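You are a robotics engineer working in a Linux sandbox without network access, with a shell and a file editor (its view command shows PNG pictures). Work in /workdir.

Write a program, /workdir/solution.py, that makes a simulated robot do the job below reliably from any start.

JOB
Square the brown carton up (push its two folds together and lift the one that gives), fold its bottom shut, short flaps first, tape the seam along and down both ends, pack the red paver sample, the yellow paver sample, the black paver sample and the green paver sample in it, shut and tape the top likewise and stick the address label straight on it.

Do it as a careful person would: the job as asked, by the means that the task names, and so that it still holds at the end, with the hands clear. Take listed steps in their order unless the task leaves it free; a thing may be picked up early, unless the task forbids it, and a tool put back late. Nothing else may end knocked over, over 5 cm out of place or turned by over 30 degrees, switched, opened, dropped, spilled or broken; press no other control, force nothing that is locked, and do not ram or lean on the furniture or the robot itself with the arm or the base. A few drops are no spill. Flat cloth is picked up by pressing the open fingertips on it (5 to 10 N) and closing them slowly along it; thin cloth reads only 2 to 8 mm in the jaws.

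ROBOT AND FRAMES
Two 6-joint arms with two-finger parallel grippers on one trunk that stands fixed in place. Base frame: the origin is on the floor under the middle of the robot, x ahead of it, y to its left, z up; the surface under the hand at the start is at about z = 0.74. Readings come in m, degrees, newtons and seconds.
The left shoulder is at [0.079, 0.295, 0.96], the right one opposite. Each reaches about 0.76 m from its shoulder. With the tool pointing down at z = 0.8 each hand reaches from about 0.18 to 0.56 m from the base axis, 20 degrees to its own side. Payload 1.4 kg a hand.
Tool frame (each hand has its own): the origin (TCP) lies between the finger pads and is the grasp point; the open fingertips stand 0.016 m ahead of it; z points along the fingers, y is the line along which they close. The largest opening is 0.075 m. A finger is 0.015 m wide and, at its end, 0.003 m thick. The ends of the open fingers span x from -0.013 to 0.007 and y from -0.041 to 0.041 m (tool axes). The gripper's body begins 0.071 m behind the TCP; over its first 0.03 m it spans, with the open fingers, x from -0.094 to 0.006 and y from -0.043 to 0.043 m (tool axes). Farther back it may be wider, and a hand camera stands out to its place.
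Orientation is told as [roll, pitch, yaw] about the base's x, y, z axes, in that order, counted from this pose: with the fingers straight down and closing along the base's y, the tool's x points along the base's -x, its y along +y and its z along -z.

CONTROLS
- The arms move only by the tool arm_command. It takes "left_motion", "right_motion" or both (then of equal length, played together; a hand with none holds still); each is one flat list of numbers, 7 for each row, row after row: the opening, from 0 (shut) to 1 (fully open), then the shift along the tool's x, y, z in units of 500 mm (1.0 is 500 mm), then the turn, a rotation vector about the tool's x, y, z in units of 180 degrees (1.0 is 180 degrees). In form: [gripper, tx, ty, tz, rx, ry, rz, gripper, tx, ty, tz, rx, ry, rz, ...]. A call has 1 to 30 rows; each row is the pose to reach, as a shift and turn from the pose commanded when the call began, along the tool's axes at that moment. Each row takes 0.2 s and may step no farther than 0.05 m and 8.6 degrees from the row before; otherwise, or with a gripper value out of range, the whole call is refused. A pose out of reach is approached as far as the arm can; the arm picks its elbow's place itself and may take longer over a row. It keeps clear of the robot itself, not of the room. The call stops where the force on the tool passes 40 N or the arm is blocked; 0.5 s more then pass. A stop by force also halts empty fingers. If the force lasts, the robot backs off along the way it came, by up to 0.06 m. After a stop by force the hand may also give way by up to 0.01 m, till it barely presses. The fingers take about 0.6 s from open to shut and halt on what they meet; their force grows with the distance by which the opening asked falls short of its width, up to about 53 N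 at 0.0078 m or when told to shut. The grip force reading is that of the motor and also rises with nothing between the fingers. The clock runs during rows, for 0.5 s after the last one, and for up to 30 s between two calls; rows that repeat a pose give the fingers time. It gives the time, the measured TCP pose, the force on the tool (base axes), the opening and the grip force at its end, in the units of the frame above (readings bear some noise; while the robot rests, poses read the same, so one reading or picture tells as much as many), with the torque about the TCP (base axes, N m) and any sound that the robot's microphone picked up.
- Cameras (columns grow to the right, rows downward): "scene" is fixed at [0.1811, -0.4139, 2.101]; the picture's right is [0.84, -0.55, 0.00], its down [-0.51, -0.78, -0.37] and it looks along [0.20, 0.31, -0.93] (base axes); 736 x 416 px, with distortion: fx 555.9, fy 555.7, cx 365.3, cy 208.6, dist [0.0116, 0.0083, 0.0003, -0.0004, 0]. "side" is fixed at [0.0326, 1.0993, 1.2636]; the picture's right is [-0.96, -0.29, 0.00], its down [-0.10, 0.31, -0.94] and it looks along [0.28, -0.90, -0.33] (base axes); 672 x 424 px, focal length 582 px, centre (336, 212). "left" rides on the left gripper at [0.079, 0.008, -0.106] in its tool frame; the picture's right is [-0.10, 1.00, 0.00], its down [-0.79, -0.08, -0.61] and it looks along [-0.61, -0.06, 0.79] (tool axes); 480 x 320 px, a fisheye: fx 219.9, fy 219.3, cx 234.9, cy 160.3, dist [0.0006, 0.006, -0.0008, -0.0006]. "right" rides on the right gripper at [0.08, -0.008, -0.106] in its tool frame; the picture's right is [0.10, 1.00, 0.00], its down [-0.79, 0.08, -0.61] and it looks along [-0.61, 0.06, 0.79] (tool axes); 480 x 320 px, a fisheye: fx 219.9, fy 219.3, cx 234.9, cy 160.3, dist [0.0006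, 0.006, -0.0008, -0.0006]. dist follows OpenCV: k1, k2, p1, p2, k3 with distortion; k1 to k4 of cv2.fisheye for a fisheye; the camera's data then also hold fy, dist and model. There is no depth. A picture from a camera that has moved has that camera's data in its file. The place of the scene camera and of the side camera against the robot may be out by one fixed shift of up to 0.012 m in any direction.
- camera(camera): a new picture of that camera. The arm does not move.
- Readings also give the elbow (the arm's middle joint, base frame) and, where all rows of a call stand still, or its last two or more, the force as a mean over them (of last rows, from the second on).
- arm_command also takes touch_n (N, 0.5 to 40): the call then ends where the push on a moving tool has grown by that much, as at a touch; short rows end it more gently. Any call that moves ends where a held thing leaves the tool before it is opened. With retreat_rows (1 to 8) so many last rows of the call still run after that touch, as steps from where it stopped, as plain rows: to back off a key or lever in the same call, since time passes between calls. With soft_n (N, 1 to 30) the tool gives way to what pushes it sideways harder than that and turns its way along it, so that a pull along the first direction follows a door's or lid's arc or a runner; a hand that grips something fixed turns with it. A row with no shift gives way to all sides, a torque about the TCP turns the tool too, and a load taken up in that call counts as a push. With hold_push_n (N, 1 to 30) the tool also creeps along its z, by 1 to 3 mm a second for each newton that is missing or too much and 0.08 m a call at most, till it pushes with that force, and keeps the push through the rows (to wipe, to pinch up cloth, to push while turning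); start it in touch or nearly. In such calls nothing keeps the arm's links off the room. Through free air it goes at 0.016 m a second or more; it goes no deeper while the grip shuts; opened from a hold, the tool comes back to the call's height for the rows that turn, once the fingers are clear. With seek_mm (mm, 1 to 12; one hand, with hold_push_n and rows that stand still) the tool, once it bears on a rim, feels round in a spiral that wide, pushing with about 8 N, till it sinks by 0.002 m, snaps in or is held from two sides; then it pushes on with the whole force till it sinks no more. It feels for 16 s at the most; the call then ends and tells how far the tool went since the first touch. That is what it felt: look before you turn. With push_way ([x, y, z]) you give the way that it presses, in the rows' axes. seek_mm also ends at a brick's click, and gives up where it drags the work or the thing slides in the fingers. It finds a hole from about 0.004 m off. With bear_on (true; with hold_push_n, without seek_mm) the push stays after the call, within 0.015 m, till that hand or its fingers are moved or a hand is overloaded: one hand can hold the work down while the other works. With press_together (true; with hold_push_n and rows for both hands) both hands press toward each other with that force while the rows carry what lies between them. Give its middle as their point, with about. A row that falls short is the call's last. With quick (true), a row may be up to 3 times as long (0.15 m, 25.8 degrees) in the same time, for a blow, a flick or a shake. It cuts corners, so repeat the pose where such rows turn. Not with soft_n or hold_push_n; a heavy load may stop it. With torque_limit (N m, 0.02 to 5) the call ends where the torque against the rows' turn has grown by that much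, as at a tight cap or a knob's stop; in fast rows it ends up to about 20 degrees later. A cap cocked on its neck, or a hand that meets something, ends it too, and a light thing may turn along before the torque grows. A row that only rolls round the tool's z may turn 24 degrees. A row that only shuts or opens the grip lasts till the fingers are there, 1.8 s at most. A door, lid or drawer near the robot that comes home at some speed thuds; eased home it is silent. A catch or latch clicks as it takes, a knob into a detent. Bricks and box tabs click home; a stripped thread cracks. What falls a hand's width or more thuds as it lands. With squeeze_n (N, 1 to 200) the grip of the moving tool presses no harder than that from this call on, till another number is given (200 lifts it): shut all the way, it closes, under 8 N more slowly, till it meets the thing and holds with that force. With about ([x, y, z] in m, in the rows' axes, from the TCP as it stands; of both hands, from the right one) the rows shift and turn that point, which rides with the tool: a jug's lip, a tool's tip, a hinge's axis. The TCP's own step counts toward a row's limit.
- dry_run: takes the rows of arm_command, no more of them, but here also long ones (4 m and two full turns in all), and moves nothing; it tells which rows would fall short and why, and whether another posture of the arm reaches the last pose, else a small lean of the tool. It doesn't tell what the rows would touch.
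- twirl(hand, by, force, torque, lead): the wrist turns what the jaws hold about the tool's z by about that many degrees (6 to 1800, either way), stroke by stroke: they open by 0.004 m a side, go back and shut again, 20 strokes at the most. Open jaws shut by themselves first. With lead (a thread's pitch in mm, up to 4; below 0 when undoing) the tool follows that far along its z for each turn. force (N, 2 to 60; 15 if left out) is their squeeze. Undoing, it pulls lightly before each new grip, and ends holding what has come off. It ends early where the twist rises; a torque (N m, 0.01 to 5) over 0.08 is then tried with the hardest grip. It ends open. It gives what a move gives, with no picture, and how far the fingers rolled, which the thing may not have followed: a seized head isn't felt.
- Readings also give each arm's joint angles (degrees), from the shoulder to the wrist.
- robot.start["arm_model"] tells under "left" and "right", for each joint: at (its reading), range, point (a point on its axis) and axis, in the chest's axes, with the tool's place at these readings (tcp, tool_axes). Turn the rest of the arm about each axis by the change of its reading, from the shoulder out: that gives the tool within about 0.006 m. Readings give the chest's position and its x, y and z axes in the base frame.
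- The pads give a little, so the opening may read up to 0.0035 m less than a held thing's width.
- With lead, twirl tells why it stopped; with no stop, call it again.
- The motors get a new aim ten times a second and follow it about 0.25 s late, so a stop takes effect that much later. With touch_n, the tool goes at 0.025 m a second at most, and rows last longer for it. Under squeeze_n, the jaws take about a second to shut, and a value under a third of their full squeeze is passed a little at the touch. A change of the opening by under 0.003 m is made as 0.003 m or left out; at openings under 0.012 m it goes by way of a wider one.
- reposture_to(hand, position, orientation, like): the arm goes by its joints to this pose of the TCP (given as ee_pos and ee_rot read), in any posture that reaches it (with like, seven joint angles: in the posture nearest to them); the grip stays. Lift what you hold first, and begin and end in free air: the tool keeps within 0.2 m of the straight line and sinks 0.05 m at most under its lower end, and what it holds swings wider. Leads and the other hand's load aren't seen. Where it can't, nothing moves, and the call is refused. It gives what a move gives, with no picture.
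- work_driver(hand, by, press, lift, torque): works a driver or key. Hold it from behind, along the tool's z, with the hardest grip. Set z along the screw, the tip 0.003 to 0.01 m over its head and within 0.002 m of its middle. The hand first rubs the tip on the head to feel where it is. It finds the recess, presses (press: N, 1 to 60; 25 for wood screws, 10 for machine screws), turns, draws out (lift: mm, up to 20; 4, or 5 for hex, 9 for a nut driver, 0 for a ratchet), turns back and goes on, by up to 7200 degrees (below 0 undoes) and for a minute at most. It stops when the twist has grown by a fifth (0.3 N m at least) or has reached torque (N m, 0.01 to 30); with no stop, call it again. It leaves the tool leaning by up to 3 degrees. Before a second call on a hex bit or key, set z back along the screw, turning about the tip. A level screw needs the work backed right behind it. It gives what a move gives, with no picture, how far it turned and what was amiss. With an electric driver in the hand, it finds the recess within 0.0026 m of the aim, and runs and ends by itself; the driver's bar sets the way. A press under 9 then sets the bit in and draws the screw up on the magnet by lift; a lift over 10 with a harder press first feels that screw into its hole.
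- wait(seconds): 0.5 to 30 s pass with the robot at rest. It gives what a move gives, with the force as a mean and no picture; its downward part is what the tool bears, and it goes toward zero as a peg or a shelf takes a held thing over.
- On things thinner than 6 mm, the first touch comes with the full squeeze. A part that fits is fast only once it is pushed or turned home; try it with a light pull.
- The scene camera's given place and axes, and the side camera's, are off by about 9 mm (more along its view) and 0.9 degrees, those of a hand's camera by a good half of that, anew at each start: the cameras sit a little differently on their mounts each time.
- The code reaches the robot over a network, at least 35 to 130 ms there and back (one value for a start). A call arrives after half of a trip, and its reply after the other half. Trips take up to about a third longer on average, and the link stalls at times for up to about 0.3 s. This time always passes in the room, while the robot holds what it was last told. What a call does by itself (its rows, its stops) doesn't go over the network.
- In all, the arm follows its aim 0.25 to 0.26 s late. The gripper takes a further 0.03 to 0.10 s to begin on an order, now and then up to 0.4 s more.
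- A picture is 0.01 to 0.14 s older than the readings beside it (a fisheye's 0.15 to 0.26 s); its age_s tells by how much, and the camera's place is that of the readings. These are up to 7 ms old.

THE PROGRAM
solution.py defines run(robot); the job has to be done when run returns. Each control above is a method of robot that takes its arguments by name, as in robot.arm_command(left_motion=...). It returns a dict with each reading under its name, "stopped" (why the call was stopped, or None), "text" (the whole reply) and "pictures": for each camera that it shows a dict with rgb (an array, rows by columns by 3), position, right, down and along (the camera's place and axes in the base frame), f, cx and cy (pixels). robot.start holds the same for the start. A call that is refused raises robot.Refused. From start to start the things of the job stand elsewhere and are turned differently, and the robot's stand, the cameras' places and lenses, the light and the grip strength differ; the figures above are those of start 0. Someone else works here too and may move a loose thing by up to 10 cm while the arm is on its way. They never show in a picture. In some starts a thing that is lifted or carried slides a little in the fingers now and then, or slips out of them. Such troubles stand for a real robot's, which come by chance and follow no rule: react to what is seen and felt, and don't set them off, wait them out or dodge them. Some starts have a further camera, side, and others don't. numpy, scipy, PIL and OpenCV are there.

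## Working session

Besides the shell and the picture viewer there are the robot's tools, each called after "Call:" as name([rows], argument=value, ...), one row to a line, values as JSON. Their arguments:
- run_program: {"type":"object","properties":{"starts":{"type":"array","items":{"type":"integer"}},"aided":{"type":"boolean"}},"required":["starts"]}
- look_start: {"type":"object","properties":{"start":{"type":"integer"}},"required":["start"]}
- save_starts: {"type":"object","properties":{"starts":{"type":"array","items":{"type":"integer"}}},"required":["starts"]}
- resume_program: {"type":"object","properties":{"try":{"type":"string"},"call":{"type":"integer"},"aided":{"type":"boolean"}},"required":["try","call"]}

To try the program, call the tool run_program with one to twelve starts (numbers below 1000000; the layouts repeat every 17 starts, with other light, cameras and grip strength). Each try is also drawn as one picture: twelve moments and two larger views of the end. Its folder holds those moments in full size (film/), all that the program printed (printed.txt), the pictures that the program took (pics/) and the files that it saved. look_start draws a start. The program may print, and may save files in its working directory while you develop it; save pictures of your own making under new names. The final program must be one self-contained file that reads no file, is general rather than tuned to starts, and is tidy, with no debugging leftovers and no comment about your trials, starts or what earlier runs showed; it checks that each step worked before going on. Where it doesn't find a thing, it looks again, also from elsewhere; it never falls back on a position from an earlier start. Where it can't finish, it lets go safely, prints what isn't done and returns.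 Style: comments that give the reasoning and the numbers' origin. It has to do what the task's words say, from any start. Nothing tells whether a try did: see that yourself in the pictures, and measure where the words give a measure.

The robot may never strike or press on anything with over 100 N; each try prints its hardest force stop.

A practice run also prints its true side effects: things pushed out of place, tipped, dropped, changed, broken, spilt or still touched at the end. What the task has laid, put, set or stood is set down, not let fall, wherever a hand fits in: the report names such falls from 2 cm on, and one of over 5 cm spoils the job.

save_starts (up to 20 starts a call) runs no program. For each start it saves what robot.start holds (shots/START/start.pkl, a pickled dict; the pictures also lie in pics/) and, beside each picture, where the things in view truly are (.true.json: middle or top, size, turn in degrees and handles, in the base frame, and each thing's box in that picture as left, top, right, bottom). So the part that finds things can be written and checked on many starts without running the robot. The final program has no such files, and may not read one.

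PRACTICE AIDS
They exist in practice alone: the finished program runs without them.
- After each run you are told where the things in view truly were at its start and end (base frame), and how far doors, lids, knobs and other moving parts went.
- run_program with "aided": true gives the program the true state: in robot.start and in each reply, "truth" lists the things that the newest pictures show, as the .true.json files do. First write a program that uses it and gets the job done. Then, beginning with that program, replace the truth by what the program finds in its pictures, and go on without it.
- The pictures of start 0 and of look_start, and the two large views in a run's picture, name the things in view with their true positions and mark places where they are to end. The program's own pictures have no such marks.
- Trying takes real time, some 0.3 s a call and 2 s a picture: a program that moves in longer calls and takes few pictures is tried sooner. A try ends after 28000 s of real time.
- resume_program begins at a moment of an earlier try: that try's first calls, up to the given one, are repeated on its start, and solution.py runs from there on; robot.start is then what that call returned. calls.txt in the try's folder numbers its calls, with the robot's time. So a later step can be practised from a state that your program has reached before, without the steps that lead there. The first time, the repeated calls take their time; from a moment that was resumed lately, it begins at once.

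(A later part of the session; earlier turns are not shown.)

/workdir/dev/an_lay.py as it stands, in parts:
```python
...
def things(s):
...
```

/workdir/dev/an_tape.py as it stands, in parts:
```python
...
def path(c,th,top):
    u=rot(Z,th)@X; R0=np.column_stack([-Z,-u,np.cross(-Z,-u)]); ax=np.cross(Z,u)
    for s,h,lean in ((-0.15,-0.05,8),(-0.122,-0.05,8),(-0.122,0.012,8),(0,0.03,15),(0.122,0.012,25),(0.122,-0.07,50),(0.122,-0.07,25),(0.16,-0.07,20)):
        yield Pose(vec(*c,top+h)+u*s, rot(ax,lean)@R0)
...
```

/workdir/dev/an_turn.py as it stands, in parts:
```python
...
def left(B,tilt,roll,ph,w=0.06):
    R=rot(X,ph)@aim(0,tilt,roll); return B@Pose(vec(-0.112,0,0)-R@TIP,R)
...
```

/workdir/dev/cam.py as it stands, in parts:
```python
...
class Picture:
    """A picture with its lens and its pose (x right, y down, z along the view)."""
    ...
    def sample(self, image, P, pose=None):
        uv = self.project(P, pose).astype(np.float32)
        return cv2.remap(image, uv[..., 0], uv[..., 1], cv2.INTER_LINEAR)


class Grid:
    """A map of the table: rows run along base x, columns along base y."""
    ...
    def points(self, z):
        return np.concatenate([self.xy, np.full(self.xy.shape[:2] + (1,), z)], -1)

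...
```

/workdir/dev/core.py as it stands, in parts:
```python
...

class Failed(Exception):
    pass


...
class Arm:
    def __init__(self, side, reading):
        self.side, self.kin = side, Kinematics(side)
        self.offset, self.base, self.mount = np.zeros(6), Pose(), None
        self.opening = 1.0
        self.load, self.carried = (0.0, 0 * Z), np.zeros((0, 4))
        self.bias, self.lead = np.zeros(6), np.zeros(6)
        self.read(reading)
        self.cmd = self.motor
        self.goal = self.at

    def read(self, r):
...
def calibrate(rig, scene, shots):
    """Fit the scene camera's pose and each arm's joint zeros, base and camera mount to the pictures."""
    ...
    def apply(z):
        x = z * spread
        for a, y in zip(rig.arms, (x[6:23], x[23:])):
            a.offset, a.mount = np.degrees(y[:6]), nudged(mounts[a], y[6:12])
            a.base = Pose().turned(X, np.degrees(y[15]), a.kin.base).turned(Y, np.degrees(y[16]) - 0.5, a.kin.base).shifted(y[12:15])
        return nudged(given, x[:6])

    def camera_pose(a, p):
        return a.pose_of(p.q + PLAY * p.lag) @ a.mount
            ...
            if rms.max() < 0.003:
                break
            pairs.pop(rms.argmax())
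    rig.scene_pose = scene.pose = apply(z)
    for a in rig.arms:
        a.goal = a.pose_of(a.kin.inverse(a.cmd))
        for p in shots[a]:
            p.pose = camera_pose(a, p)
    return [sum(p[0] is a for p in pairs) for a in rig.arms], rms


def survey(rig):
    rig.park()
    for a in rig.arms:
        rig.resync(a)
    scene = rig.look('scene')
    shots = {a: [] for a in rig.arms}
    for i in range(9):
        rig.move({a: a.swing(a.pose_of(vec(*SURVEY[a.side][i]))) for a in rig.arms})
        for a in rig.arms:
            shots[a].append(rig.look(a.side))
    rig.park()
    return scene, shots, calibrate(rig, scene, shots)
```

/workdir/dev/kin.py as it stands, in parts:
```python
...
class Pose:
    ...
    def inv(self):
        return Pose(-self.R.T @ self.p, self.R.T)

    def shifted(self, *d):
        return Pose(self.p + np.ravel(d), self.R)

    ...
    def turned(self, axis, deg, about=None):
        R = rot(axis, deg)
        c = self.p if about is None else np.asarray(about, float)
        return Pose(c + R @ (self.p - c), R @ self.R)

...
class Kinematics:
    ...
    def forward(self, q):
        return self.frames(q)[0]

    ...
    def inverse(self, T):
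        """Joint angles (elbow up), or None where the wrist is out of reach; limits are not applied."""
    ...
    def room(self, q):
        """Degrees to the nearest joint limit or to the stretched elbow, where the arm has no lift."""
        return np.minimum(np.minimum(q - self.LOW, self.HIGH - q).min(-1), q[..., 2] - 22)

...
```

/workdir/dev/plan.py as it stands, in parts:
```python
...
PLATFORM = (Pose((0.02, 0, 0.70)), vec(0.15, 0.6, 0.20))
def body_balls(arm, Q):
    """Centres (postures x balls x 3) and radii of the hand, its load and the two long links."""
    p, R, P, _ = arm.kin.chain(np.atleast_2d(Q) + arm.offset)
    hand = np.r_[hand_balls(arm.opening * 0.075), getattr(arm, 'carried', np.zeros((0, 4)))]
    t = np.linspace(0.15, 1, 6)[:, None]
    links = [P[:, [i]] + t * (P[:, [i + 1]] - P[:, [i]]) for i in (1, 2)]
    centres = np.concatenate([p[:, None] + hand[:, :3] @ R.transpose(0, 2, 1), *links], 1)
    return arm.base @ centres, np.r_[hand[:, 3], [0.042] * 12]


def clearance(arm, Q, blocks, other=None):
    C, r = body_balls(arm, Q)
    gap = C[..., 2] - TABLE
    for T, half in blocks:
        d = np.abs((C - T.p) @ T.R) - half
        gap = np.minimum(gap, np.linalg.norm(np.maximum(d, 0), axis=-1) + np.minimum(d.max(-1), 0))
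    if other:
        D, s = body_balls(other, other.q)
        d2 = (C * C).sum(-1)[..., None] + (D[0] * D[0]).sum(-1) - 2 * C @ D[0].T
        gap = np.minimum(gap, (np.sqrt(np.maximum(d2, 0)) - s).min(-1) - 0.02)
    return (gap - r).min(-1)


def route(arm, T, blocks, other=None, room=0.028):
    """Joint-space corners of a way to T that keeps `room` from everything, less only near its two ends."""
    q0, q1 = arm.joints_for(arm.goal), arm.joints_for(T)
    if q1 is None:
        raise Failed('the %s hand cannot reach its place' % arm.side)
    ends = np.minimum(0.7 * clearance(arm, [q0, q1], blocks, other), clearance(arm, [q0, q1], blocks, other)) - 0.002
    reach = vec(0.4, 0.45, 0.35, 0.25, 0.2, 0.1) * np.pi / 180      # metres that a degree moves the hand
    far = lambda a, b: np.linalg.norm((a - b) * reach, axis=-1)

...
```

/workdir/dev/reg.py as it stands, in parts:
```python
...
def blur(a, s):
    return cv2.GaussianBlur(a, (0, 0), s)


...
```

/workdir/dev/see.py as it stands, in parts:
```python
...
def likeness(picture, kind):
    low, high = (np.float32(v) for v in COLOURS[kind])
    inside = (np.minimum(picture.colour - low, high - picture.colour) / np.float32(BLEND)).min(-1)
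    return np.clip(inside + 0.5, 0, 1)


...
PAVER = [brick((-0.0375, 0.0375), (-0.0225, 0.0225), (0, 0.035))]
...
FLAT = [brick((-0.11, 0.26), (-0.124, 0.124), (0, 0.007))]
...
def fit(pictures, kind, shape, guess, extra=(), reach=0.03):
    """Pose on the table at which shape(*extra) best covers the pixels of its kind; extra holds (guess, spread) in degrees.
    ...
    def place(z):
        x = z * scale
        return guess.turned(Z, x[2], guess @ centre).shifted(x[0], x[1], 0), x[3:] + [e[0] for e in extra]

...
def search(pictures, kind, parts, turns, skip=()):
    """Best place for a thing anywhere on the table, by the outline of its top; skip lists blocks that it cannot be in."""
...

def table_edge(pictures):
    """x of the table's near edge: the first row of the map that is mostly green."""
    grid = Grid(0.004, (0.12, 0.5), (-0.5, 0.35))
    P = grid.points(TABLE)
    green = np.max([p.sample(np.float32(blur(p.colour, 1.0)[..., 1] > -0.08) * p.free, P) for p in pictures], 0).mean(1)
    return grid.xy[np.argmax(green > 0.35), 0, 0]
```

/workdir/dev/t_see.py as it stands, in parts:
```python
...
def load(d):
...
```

```bash
cd /workdir; cat > dev/an_base.py <<'E'
from t_see import *
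for d in sorted(glob.glob('/workdir/runs/061_*')):
    sc,shots,tr,rig=load(d)
    G=search([sc],'card',FLAT,range(-150,30,5)); T,_,q=fit([sc],'card',lambda:FLAT,G)
    t=[t for t in tr if t['name']=='brown carton'][0]; e=(T.p-t['centre'])[:2]*1000
    b=[(a.base@a.kin.base-a.kin.base)*1000 for a in rig.arms]
    hs=[]
    for s,k,name,parts in ((shots[0],'red','paver sample',PAVER),(shots[1],'card','brown carton',FLAT)):
        G=search([sc],k,parts,range(-150,30,5)); S0=fit([sc],k,lambda:parts,G)[0]
        H=fit(s,k,lambda:parts,S0)[0]; hs+=[(H.p-S0.p)[:2]*1000]
    print(d[-2:],'err',e,'bases',*b,'=> true',b[0][:2]-e,b[1][:2]-e,'hand-scene',*hs, 'off',rig.left.offset,rig.right.offset)
E
cd dev; python an_base.py
```

```text
17 err [ 3.6 -3.3] bases [ 9.  -1.7 -0.9] [ 8.5  4.9 -0.4] => true [5.4 1.6] [4.8 8.2] hand-scene [-0.6  0.4] [1.  1.9] off [ 0.2  0.1  0.2  0.5  1.  -0.5] [ 0.1 -0.   0.2  0.7  1.9 -1.4]
18 err [1.9 9.7] bases [ 1.4  9.7 -2.5] [ 7.   6.  -3.1] => true [-0.5 -0. ] [ 5.1 -3.7] hand-scene [ 0.5 -0.2] [-0.6 -0.3] off [ 0.2  0.1 -0.2  0.3  1.2  1.6] [ 0.4  0.   0.3  0.6 -0.6  0.6]
19 err [-3.3 -4.7] bases [ 7.1  6.3 -3. ] [-0.2  4.7 -2.6] => true [10.4 11. ] [3.2 9.4] hand-scene [-0.7  0.6] [ 0.2 -0.2] off [ 0.1  0.  -0.6  1.6 -1.8  0.9] [ 0.5 -0.1 -0.   0.9  3.9 -2. ]
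20 err [ 0.3 -5.8] bases [-3.1 -3.5 -1.1] [ 4.1 -4.  -2.2] => true [-3.4  2.2] [3.7 1.8] hand-scene [-1.5 -2.3] [1.1 1.2] off [ 0.1  0.1 -0.3 -0.8 -0.5 -1.1] [ 0.  -0.1  0.2  0.8  0.8  0.2]
21 err [2.  0.3] bases [-3.8 -1.7 -2. ] [-3.  -3.5 -0.2] => true [-5.8 -2. ] [-5.  -3.7] hand-scene [-0.6 -0.1] [0.5 0.4] off [ 0.3 -0.1 -0.3 -0.5  2.5 -1.4] [ 0.4 -0.2 -0.  -1.6 -0.4  0.1]
22 err [2.9 3.1] bases [ 6.   6.  -4.1] [ 5.   4.1 -1.8] => true [3.1 2.9] [2.1 1. ] hand-scene [ 0.5 -0.7] [ 0.3 -0.1] off [ 0.3  0.2 -0.5  1.1  1.  -0.5] [ 0.4 -0.2  0.9 -0.4  0.7  0.4]
23 err [-6.8  2.8] bases [11.1  5.4 -0.2] [-6.3  7.4 -0.4] => true [17.9  2.6] [0.5 4.6] hand-scene [0.3 0.4] [ 0.6 -1. ] off [ 0.1  0.5  0.3  2.8 -0.4 -0.9] [ 0.5 -0.1  0.3 -0.4  2.4 -0. ]
24 err [-3.5 -2. ] bases [-5.2  4.2 -1.5] [-21.6  -5.5   1.2] => true [-1.8  6.2] [-18.1  -3.4] hand-scene [-0.3  0. ] [ 0.  -0.2] off [ 0.3 -0.2  0.1 -1.1  0.6  3.9] [ 0.1 -0.2  0.2 -5.  -0.6  2. ]
25 err [-17.7   2.5] bases [  7.1   1.4 -11.8] [-1.7  1.  -6.4] => true [24.8 -1.1] [16.  -1.5] hand-scene [0.4 1. ] [2. 1.] off [-0.4  0.1 -1.   7.  -0.6 -1.7] [ 0.1  0.1  0.5  2.7 -0.7  0.3]
27 err [10.5 -0.5] bases [-1.5 -3.5 -1.3] [-2.  -2.6  0.2] => true [-11.9  -3. ] [-12.5  -2.1] hand-scene [-1.3 -2. ] [-0.3  0.5] off [ 0.4 -0.  -0.5 -2.7  2.  -1.9] [ 0.3 -0.  -0.1 -3.1  0.5  3.6]
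28 err [0.2 1. ] bases [ 6.6  5.4 -5.3] [-2.4 -0.3 -1.4] => true [6.4 4.4] [-2.6 -1.4] hand-scene [-0.3 -0.1] [ 0.4 -0.5] off [ 0.4 -0.1 -0.4  1.8  0.9  5.3] [ 0.4 -0.2  0.1 -0.7  0.8  3.1]
29 err [-3.7 -0.4] bases [-12.7  -2.7  -0.5] [22.5 -3.6 -0.4] => true [-9.  -2.3] [26.2 -3.2] hand-scene [ 0.1 -1. ] [1.2 0.8] off [ 0.3 -0.2 -0.1 -2.1  2.3 -0. ] [ 0.1  0.3  0.5  5.  -0.9  0.9]
```

```bash
cd /workdir; python - <<'E'
s=open('dev/core.py').read()
s=s.replace("""            a.base = Pose().turned(X, np.degrees(y[15]), a.kin.base).turned(Y, np.degrees(y[16]) - 0.5, a.kin.base).shifted(y[12:15])
""","""            a.base = Pose().turned(X, np.degrees(y[15]), a.kin.base).turned(Y, np.degrees(y[16]) - 0.5, a.kin.base).shifted(y[12:15])
            # The hand's axes are read degrees off, its place only millimetres: so the likeliest base undoes the joints' shift.
            a.base = a.base.shifted(COMP * (a.kin.forward(a.first).p - a.kin.forward(a.first + a.offset).p))
""").replace("class Failed(Exception):","COMP = 1\n\n\nclass Failed(Exception):").replace("        self.cmd = self.motor\n        self.goal = self.at","        self.cmd, self.first = self.motor, self.q\n        self.goal = self.at")
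s=s.replace("    return [sum(p[0] is a for p in pairs) for a in rig.arms], rms","    return [sum(p[0] is a for p in pairs) for a in rig.arms], rms, z")
open('dev/core.py','w').write(s)
E
cat > dev/an_cal2.py <<'E'
from t_see import *
import core,re
comp=float(sys.argv[1]); core.COMP=comp
for d in sorted(glob.glob('/workdir/runs/061_*')):
    sc,shots,tr,rig=load(d)
    given=lambda f:Picture(dict(pickle.load(open(f,'rb'))[0],rgb=sc.rgb)).pose
    sc.pose=given(d+'/p004__scene.pk')
    for a,s,f in zip(rig.arms,shots,('/p006__left.pk','/p007__right.pk')):
        a.mount=a.kin.forward(s[0].q).inv()@given(d+f); a.first=vec(15,12,89,79,90,15) if a.side=='left' else vec(31,16,87,77,90,31)
    used,rms,z=calibrate(rig,sc,dict(zip(rig.arms,shots)))
    G=search([sc],'card',FLAT,range(-150,30,5)); T,_,q=fit([sc],'card',lambda:FLAT,G)
    t=[t for t in tr if t['name']=='brown carton'][0]; e=(T.p-t['centre'])[:2]*1000
    print(d[-2:],'err',e,'z2 %.1f'%(z**2).sum(),'rms %.2f'%(1000*rms.mean()),'b',z[18:21]*6,z[35:38]*6,'off',rig.left.offset,rig.right.offset,flush=True)
E
cd dev; (python an_cal2.py 1 > /tmp/c1.txt 2>&1 &) ; python an_cal2.py 0 > /tmp/c0.txt 2>&1; sleep 5; cut -c1-45 /tmp/c0.txt; cat /tmp/c1.txt
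```

```text
17 err [ 3.7 -3.2] z2 11.8 rms 1.45 b [ 4.5 -
18 err [1.7 9.7] z2 11.7 rms 1.10 b [ 0.8  4.
19 err [-3.1 -4.9] z2 19.9 rms 1.14 b [ 3.5  
20 err [-0.4 -5.5] z2 7.3 rms 0.96 b [-1.2 -1
21 err [-1.3  1.5] z2 13.4 rms 0.86 b [-3.6 -
22 err [2.9 2.9] z2 21.1 rms 0.90 b [ 3.   2.
23 err [-6.6  2.5] z2 12.8 rms 1.19 b [ 5.6  
24 err [-3.2 -1.8] z2 26.1 rms 1.10 b [-2.4  
25 err [-17.    1.3] z2 37.1 rms 1.06 b [  3.
27 err [10.3 -0.4] z2 13.6 rms 1.13 b [-0.7 -
28 err [-0.5  1.6] z2 21.3 rms 0.99 b [ 2.9  
29 err [-3.6 -0.1] z2 17.8 rms 1.56 b [-6.4 -
17 err [ 5.  -1.4] z2 12.8 rms 1.45 b [ 3.7  1.5 -1.9] [ 4.8 -0.4 -2.5] off [ 0.2 -0.1  0.1  0.7  1.  -0.4] [ 0.1 -0.2  0.2  0.8  1.9 -1.3]
18 err [1.2 6.7] z2 7.3 rms 1.17 b [ 1.1  4.3 -1.4] [ 1.1  2.7 -1.7] off [ 0.2  0.  -0.1  0.2  1.1  1.5] [ 0.3 -0.2  0.2  0.7 -0.6  0.7]
19 err [-2.5 -0.1] z2 19.1 rms 1.11 b [1.5 2.9 0.6] [ 0.8 -0.8 -1.8] off [ 0.1 -0.  -0.6  1.6 -1.8  1. ] [ 0.4 -0.1 -0.1  0.9  3.8 -1.9]
20 err [-0.4 -2.9] z2 6.1 rms 1.06 b [ 0.3 -1.3 -0.9] [ 0.7 -2.7 -1.9] off [ 0.   0.  -0.3 -0.8 -0.5 -1.1] [ 0.  -0.   0.1  0.8  0.8  0.2]
21 err [-3.6 -2. ] z2 12.4 rms 0.90 b [-2.6  0.4 -2.6] [-2.1  0.4 -1.7] off [ 0.5  0.1 -0.7 -0.   2.6 -1.3] [ 0.5 -0.4 -0.1 -1.3 -0.4  0.2]
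22 err [3.4 0.7] z2 12.2 rms 1.19 b [ 2.4  3.5 -0.4] [ 2.2  0.7 -0.6] off [ 0.1 -0.1  0.   0.6  1.  -0.3] [ 0.1 -0.1  0.3 -0.2  0.7  0.5]
23 err [-2.4  2.2] z2 11.7 rms 1.19 b [ 1.5  4.  -0.7] [ 0.1  2.  -1.8] off [ 0.2  0.4  0.2  2.9 -0.4 -0.9] [ 0.4 -0.2  0.3 -0.3  2.5 -0. ]
24 err [-10.2  -4.7] z2 22.5 rms 1.02 b [-3.5 -1.1 -1.7] [-5.6  2.5  0. ] off [ 0.3 -0.3  0.1 -1.   0.6  3.7] [ 0.  -0.1  0.3 -5.2 -0.6  2. ]
25 err [-6.2  0. ] z2 33.5 rms 1.05 b [-2.9  3.8 -1.9] [-1.6 -2.6 -5.6] off [-0.4  0.  -1.1  7.1 -0.6 -1.7] [ 0.1  0.   0.5  2.7 -0.7  0.3]
27 err [ 1.  -2.3] z2 15.6 rms 0.93 b [ 1.1 -1.6 -1.9] [ 0.1  2.4 -1.3] off [ 0.4 -0.1 -0.9 -2.2  2.  -2. ] [ 0.4  0.  -0.1 -3.1  0.5  3.6]
28 err [0.8 0.5] z2 19.1 rms 1.02 b [ 0.8  1.3 -2.3] [ 0.1  1.2 -2.4] off [ 0.5 -0.2 -0.2  1.8  0.9  5.6] [ 0.4 -0.4  0.  -0.5  0.8  3. ]
29 err [-0.5  4.3] z2 23.5 rms 1.03 b [-0.6  2.5 -2.9] [ 1.3 -4.8 -3.9] off [ 0.4  0.1 -0.1 -2.2  2.3  0.5] [ 0.4 -0.2  0.7  5.4 -0.9  1.3]
```

```bash
cd /workdir; python - <<'E'
s=open('dev/core.py').read()
s=s.replace("COMP * (a.kin.forward(a.first).p - a.kin.forward(a.first + a.offset).p)","a.kin.forward(a.first).p - a.kin.forward(a.first + a.offset).p").replace("COMP = 1\n\n\n","")
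s=s.replace("    return [sum(p[0] is a for p in pairs) for a in rig.arms], rms, z","    return min(sum(p[0] is a for p in pairs) for a in rig.arms)")
s=s[:s.index("\n\ndef survey(rig):")]+"\n"
open('dev/core.py','w').write(s)
s=open('dev/plan.py').read()
s=s.replace("""def clearance(arm, Q, blocks, other=None):
    C, r = body_balls(arm, Q)
    gap = C[..., 2] - TABLE
""","""def clearance(arm, Q, blocks, other=None, floor=True):
    C, r = body_balls(arm, Q)
    gap = C[..., 2] - TABLE + (0 if floor else 0.05 * (r < 0.01) + 0.01)
""").replace("getattr(arm, 'carried', np.zeros((0, 4)))","arm.carried")
s=s.replace("def route(",'''def ease(arm, poses, blocks, margin=20.0, room=0.025):
    """1 where the arm has its margin to the joint limits and room to the blocks at all poses; below 0 where it can't be there."""
    Q = [arm.kin.inverse(arm.base.inv() @ T) for T in poses]
    if any(q is None for q in Q):
        return -9.0
    Q = np.array(Q) - arm.offset
    joints = arm.kin.room(Q).min() / margin
    return min(joints, 1.0, clearance(arm, Q, blocks + [PLATFORM], floor=False).min() / room) if joints > 0 else joints


def route(''')
open('dev/plan.py','w').write(s)
s=open('dev/see.py').read()
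s=s.replace("return guess.turned(Z, x[2], guess @ centre).shifted(x[0], x[1], 0), x[3:] + [e[0] for e in extra]","return guess @ Pose().turned(Z, x[2], centre).shifted(x[0], x[1], 0), x[3:] + [e[0] for e in extra]")
s=s[:s.index("def table_edge")]+'''def table_limits(scene):
    """x of the table's near edge (the first row of the map that is largely green) and of the white board behind the work."""
    grid = Grid(0.004, (0.12, 0.9), (-0.45, 0.3))
    P, x = grid.points(TABLE), grid.xy[:, 0, 0]
    green = scene.sample(np.float32(blur(scene.colour, 1.0)[..., 1] > -0.08), P).mean(1)
    white = scene.sample(likeness(scene, 'white') * scene.free, P)[:, grid.xy[0, :, 1] < -0.03].mean(1)
    edge = x[np.argmax(green > 0.25)]
    return edge, np.r_[x[(white > 0.15) & (x > edge + 0.35)], edge + 0.5].min()
'''
open('dev/see.py','w').write(s)
E
cat > dev/an_lay2.py <<'E'
from an_lay import *
from t_see import load, table_limits
import os
np.set_printoptions(precision=3,suppress=True)
out={}
for s in range(17):
    T=things(s); d=f'/workdir/runs/061_start{s+17}'; lim=None
    if os.path.exists(d):
        sc,shots,T,rig=load(d); lim=table_limits(sc)
    out[s]=(T,lim)
    print(s,lim and np.round(lim,3),[(t['name'][:3],*np.round(t['centre'][:2],2).tolist(),int(t['yaw'])) for t in T if t['name'] in('paver sample','red tape gun','address label')])
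pickle.dump(out,open('/workdir/dev/layouts.pkl','wb'))
E
cd dev; python an_lay2.py | sed "s/'//g"
```

```text
0 [0.276 0.76 ] [(pav, 0.32, 0.24, -135), (pav, 0.34, -0.01, 6), (pav, 0.49, 0.12, -85), (pav, 0.44, 0.23, 75), (add, 0.58, 0.12, -90), (red, 0.48, -0.53, 10)]
1 [0.272 0.756] [(pav, 0.42, 0.08, 72), (pav, 0.34, 0.18, -156), (pav, 0.43, 0.18, 142), (pav, 0.54, 0.18, -102), (add, 0.58, 0.07, -90), (red, 0.48, -0.58, 10)]
2 [0.272 0.716] [(pav, 0.37, 0.21, 87), (pav, 0.36, 0.07, -89), (pav, 0.61, -0.03, 124), (pav, 0.49, 0.2, 22), (add, 0.58, 0.22, -95), (red, 0.52, -0.47, -3)]
3 [0.168 0.648] [(pav, 0.4, 0.19, -162), (pav, 0.28, 0.1, -66), (pav, 0.3, 0.27, 157), (pav, 0.38, 0.07, 174), (add, 0.53, 0.14, -114), (red, 0.43, -0.5, 14)]
4 [0.22  0.712] [(pav, 0.29, 0.13, 121), (pav, 0.32, 0.26, -134), (pav, 0.41, 0.12, -91), (pav, 0.44, 0.2, -84), (add, 0.58, 0.16, -64), (red, 0.47, -0.43, 23)]
5 [0.172 0.656] [(pav, 0.37, 0.1, -90), (pav, 0.25, 0.32, 38), (pav, 0.34, 0.2, 92), (pav, 0.24, 0.02, -154), (add, 0.48, 0.23, -101), (red, 0.42, -0.44, -5)]
6 [0.312 0.776] [(pav, 0.54, 0.23, 59), (pav, 0.41, 0.16, -96), (pav, 0.4, 0.24, 97), (pav, 0.55, 0.12, 46), (add, 0.69, 0.14, -77), (red, 0.58, -0.49, -10)]
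7 [0.22  0.684] [(pav, 0.31, 0.13, -97), (pav, 0.29, 0.27, -113), (pav, 0.41, 0.09, -107), (pav, 0.38, 0.26, 12), (add, 0.55, 0.18, -55), (red, 0.49, -0.45, -6)]
8 [0.304 0.788] [(pav, 0.5, 0.28, 89), (pav, 0.38, 0.11, -178), (pav, 0.5, 0.1, 18), (pav, 0.61, 0.28, -70), (add, 0.63, 0.17, -90), (red, 0.53, -0.48, 10)]
9 None [(pav, 0.31, 0.15, -53), (pav, 0.49, 0.34, -121), (pav, 0.42, 0.2, -15), (pav, 0.3, 0.34, 126), (add, 0.53, 0.22, -90), (red, 0.43, -0.43, 10)]
10 [0.18  0.656] [(pav, 0.3, 0.09, -58), (pav, 0.44, 0.19, -41), (pav, 0.43, 0.08, 20), (pav, 0.4, 0.29, 11), (add, 0.53, 0.09, -87), (red, 0.44, -0.5, -13)]
11 [0.268 0.712] [(pav, 0.39, 0.13, 28), (pav, 0.51, 0.34, 62), (pav, 0.46, 0.24, 148), (pav, 0.35, 0.23, -84), (add, 0.6, 0.17, -88), (red, 0.47, -0.52, 24)]
12 [0.316 0.804] [(pav, 0.38, 0.08, 131), (pav, 0.36, 0.25, 7), (pav, 0.48, 0.11, 24), (pav, 0.48, 0.24, 40), (add, 0.63, 0.17, -90), (red, 0.53, -0.48, 10)]
13 None [(pav, 0.29, 0.1, -2), (pav, 0.28, 0.26, 114), (pav, 0.39, 0.11, 134), (pav, 0.39, 0.27, 55), (add, 0.6, 0.13, -91), (red, 0.47, -0.5, 17)]
14 None [(pav, 0.41, 0.2, -22), (pav, 0.45, 0.02, 109), (pav, 0.68, -0.06, 4), (pav, 0.54, 0.19, 59), (add, 0.63, 0.07, -90)]
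15 None [(pav, 0.42, 0.19, 123), (pav, 0.32, 0.12, -87), (pav, 0.43, 0.0, 9), (pav, 0.33, 0.03, 153), (add, 0.56, 0.02, -66), (red, 0.43, -0.57, 26)]
16 None [(pav, 0.3, -0.0, -38), (pav, 0.32, 0.21, 101), (pav, 0.42, 0.01, 20), (pav, 0.41, 0.21, 171), (add, 0.56, 0.05, -116), (red, 0.49, -0.52, 30)]
```

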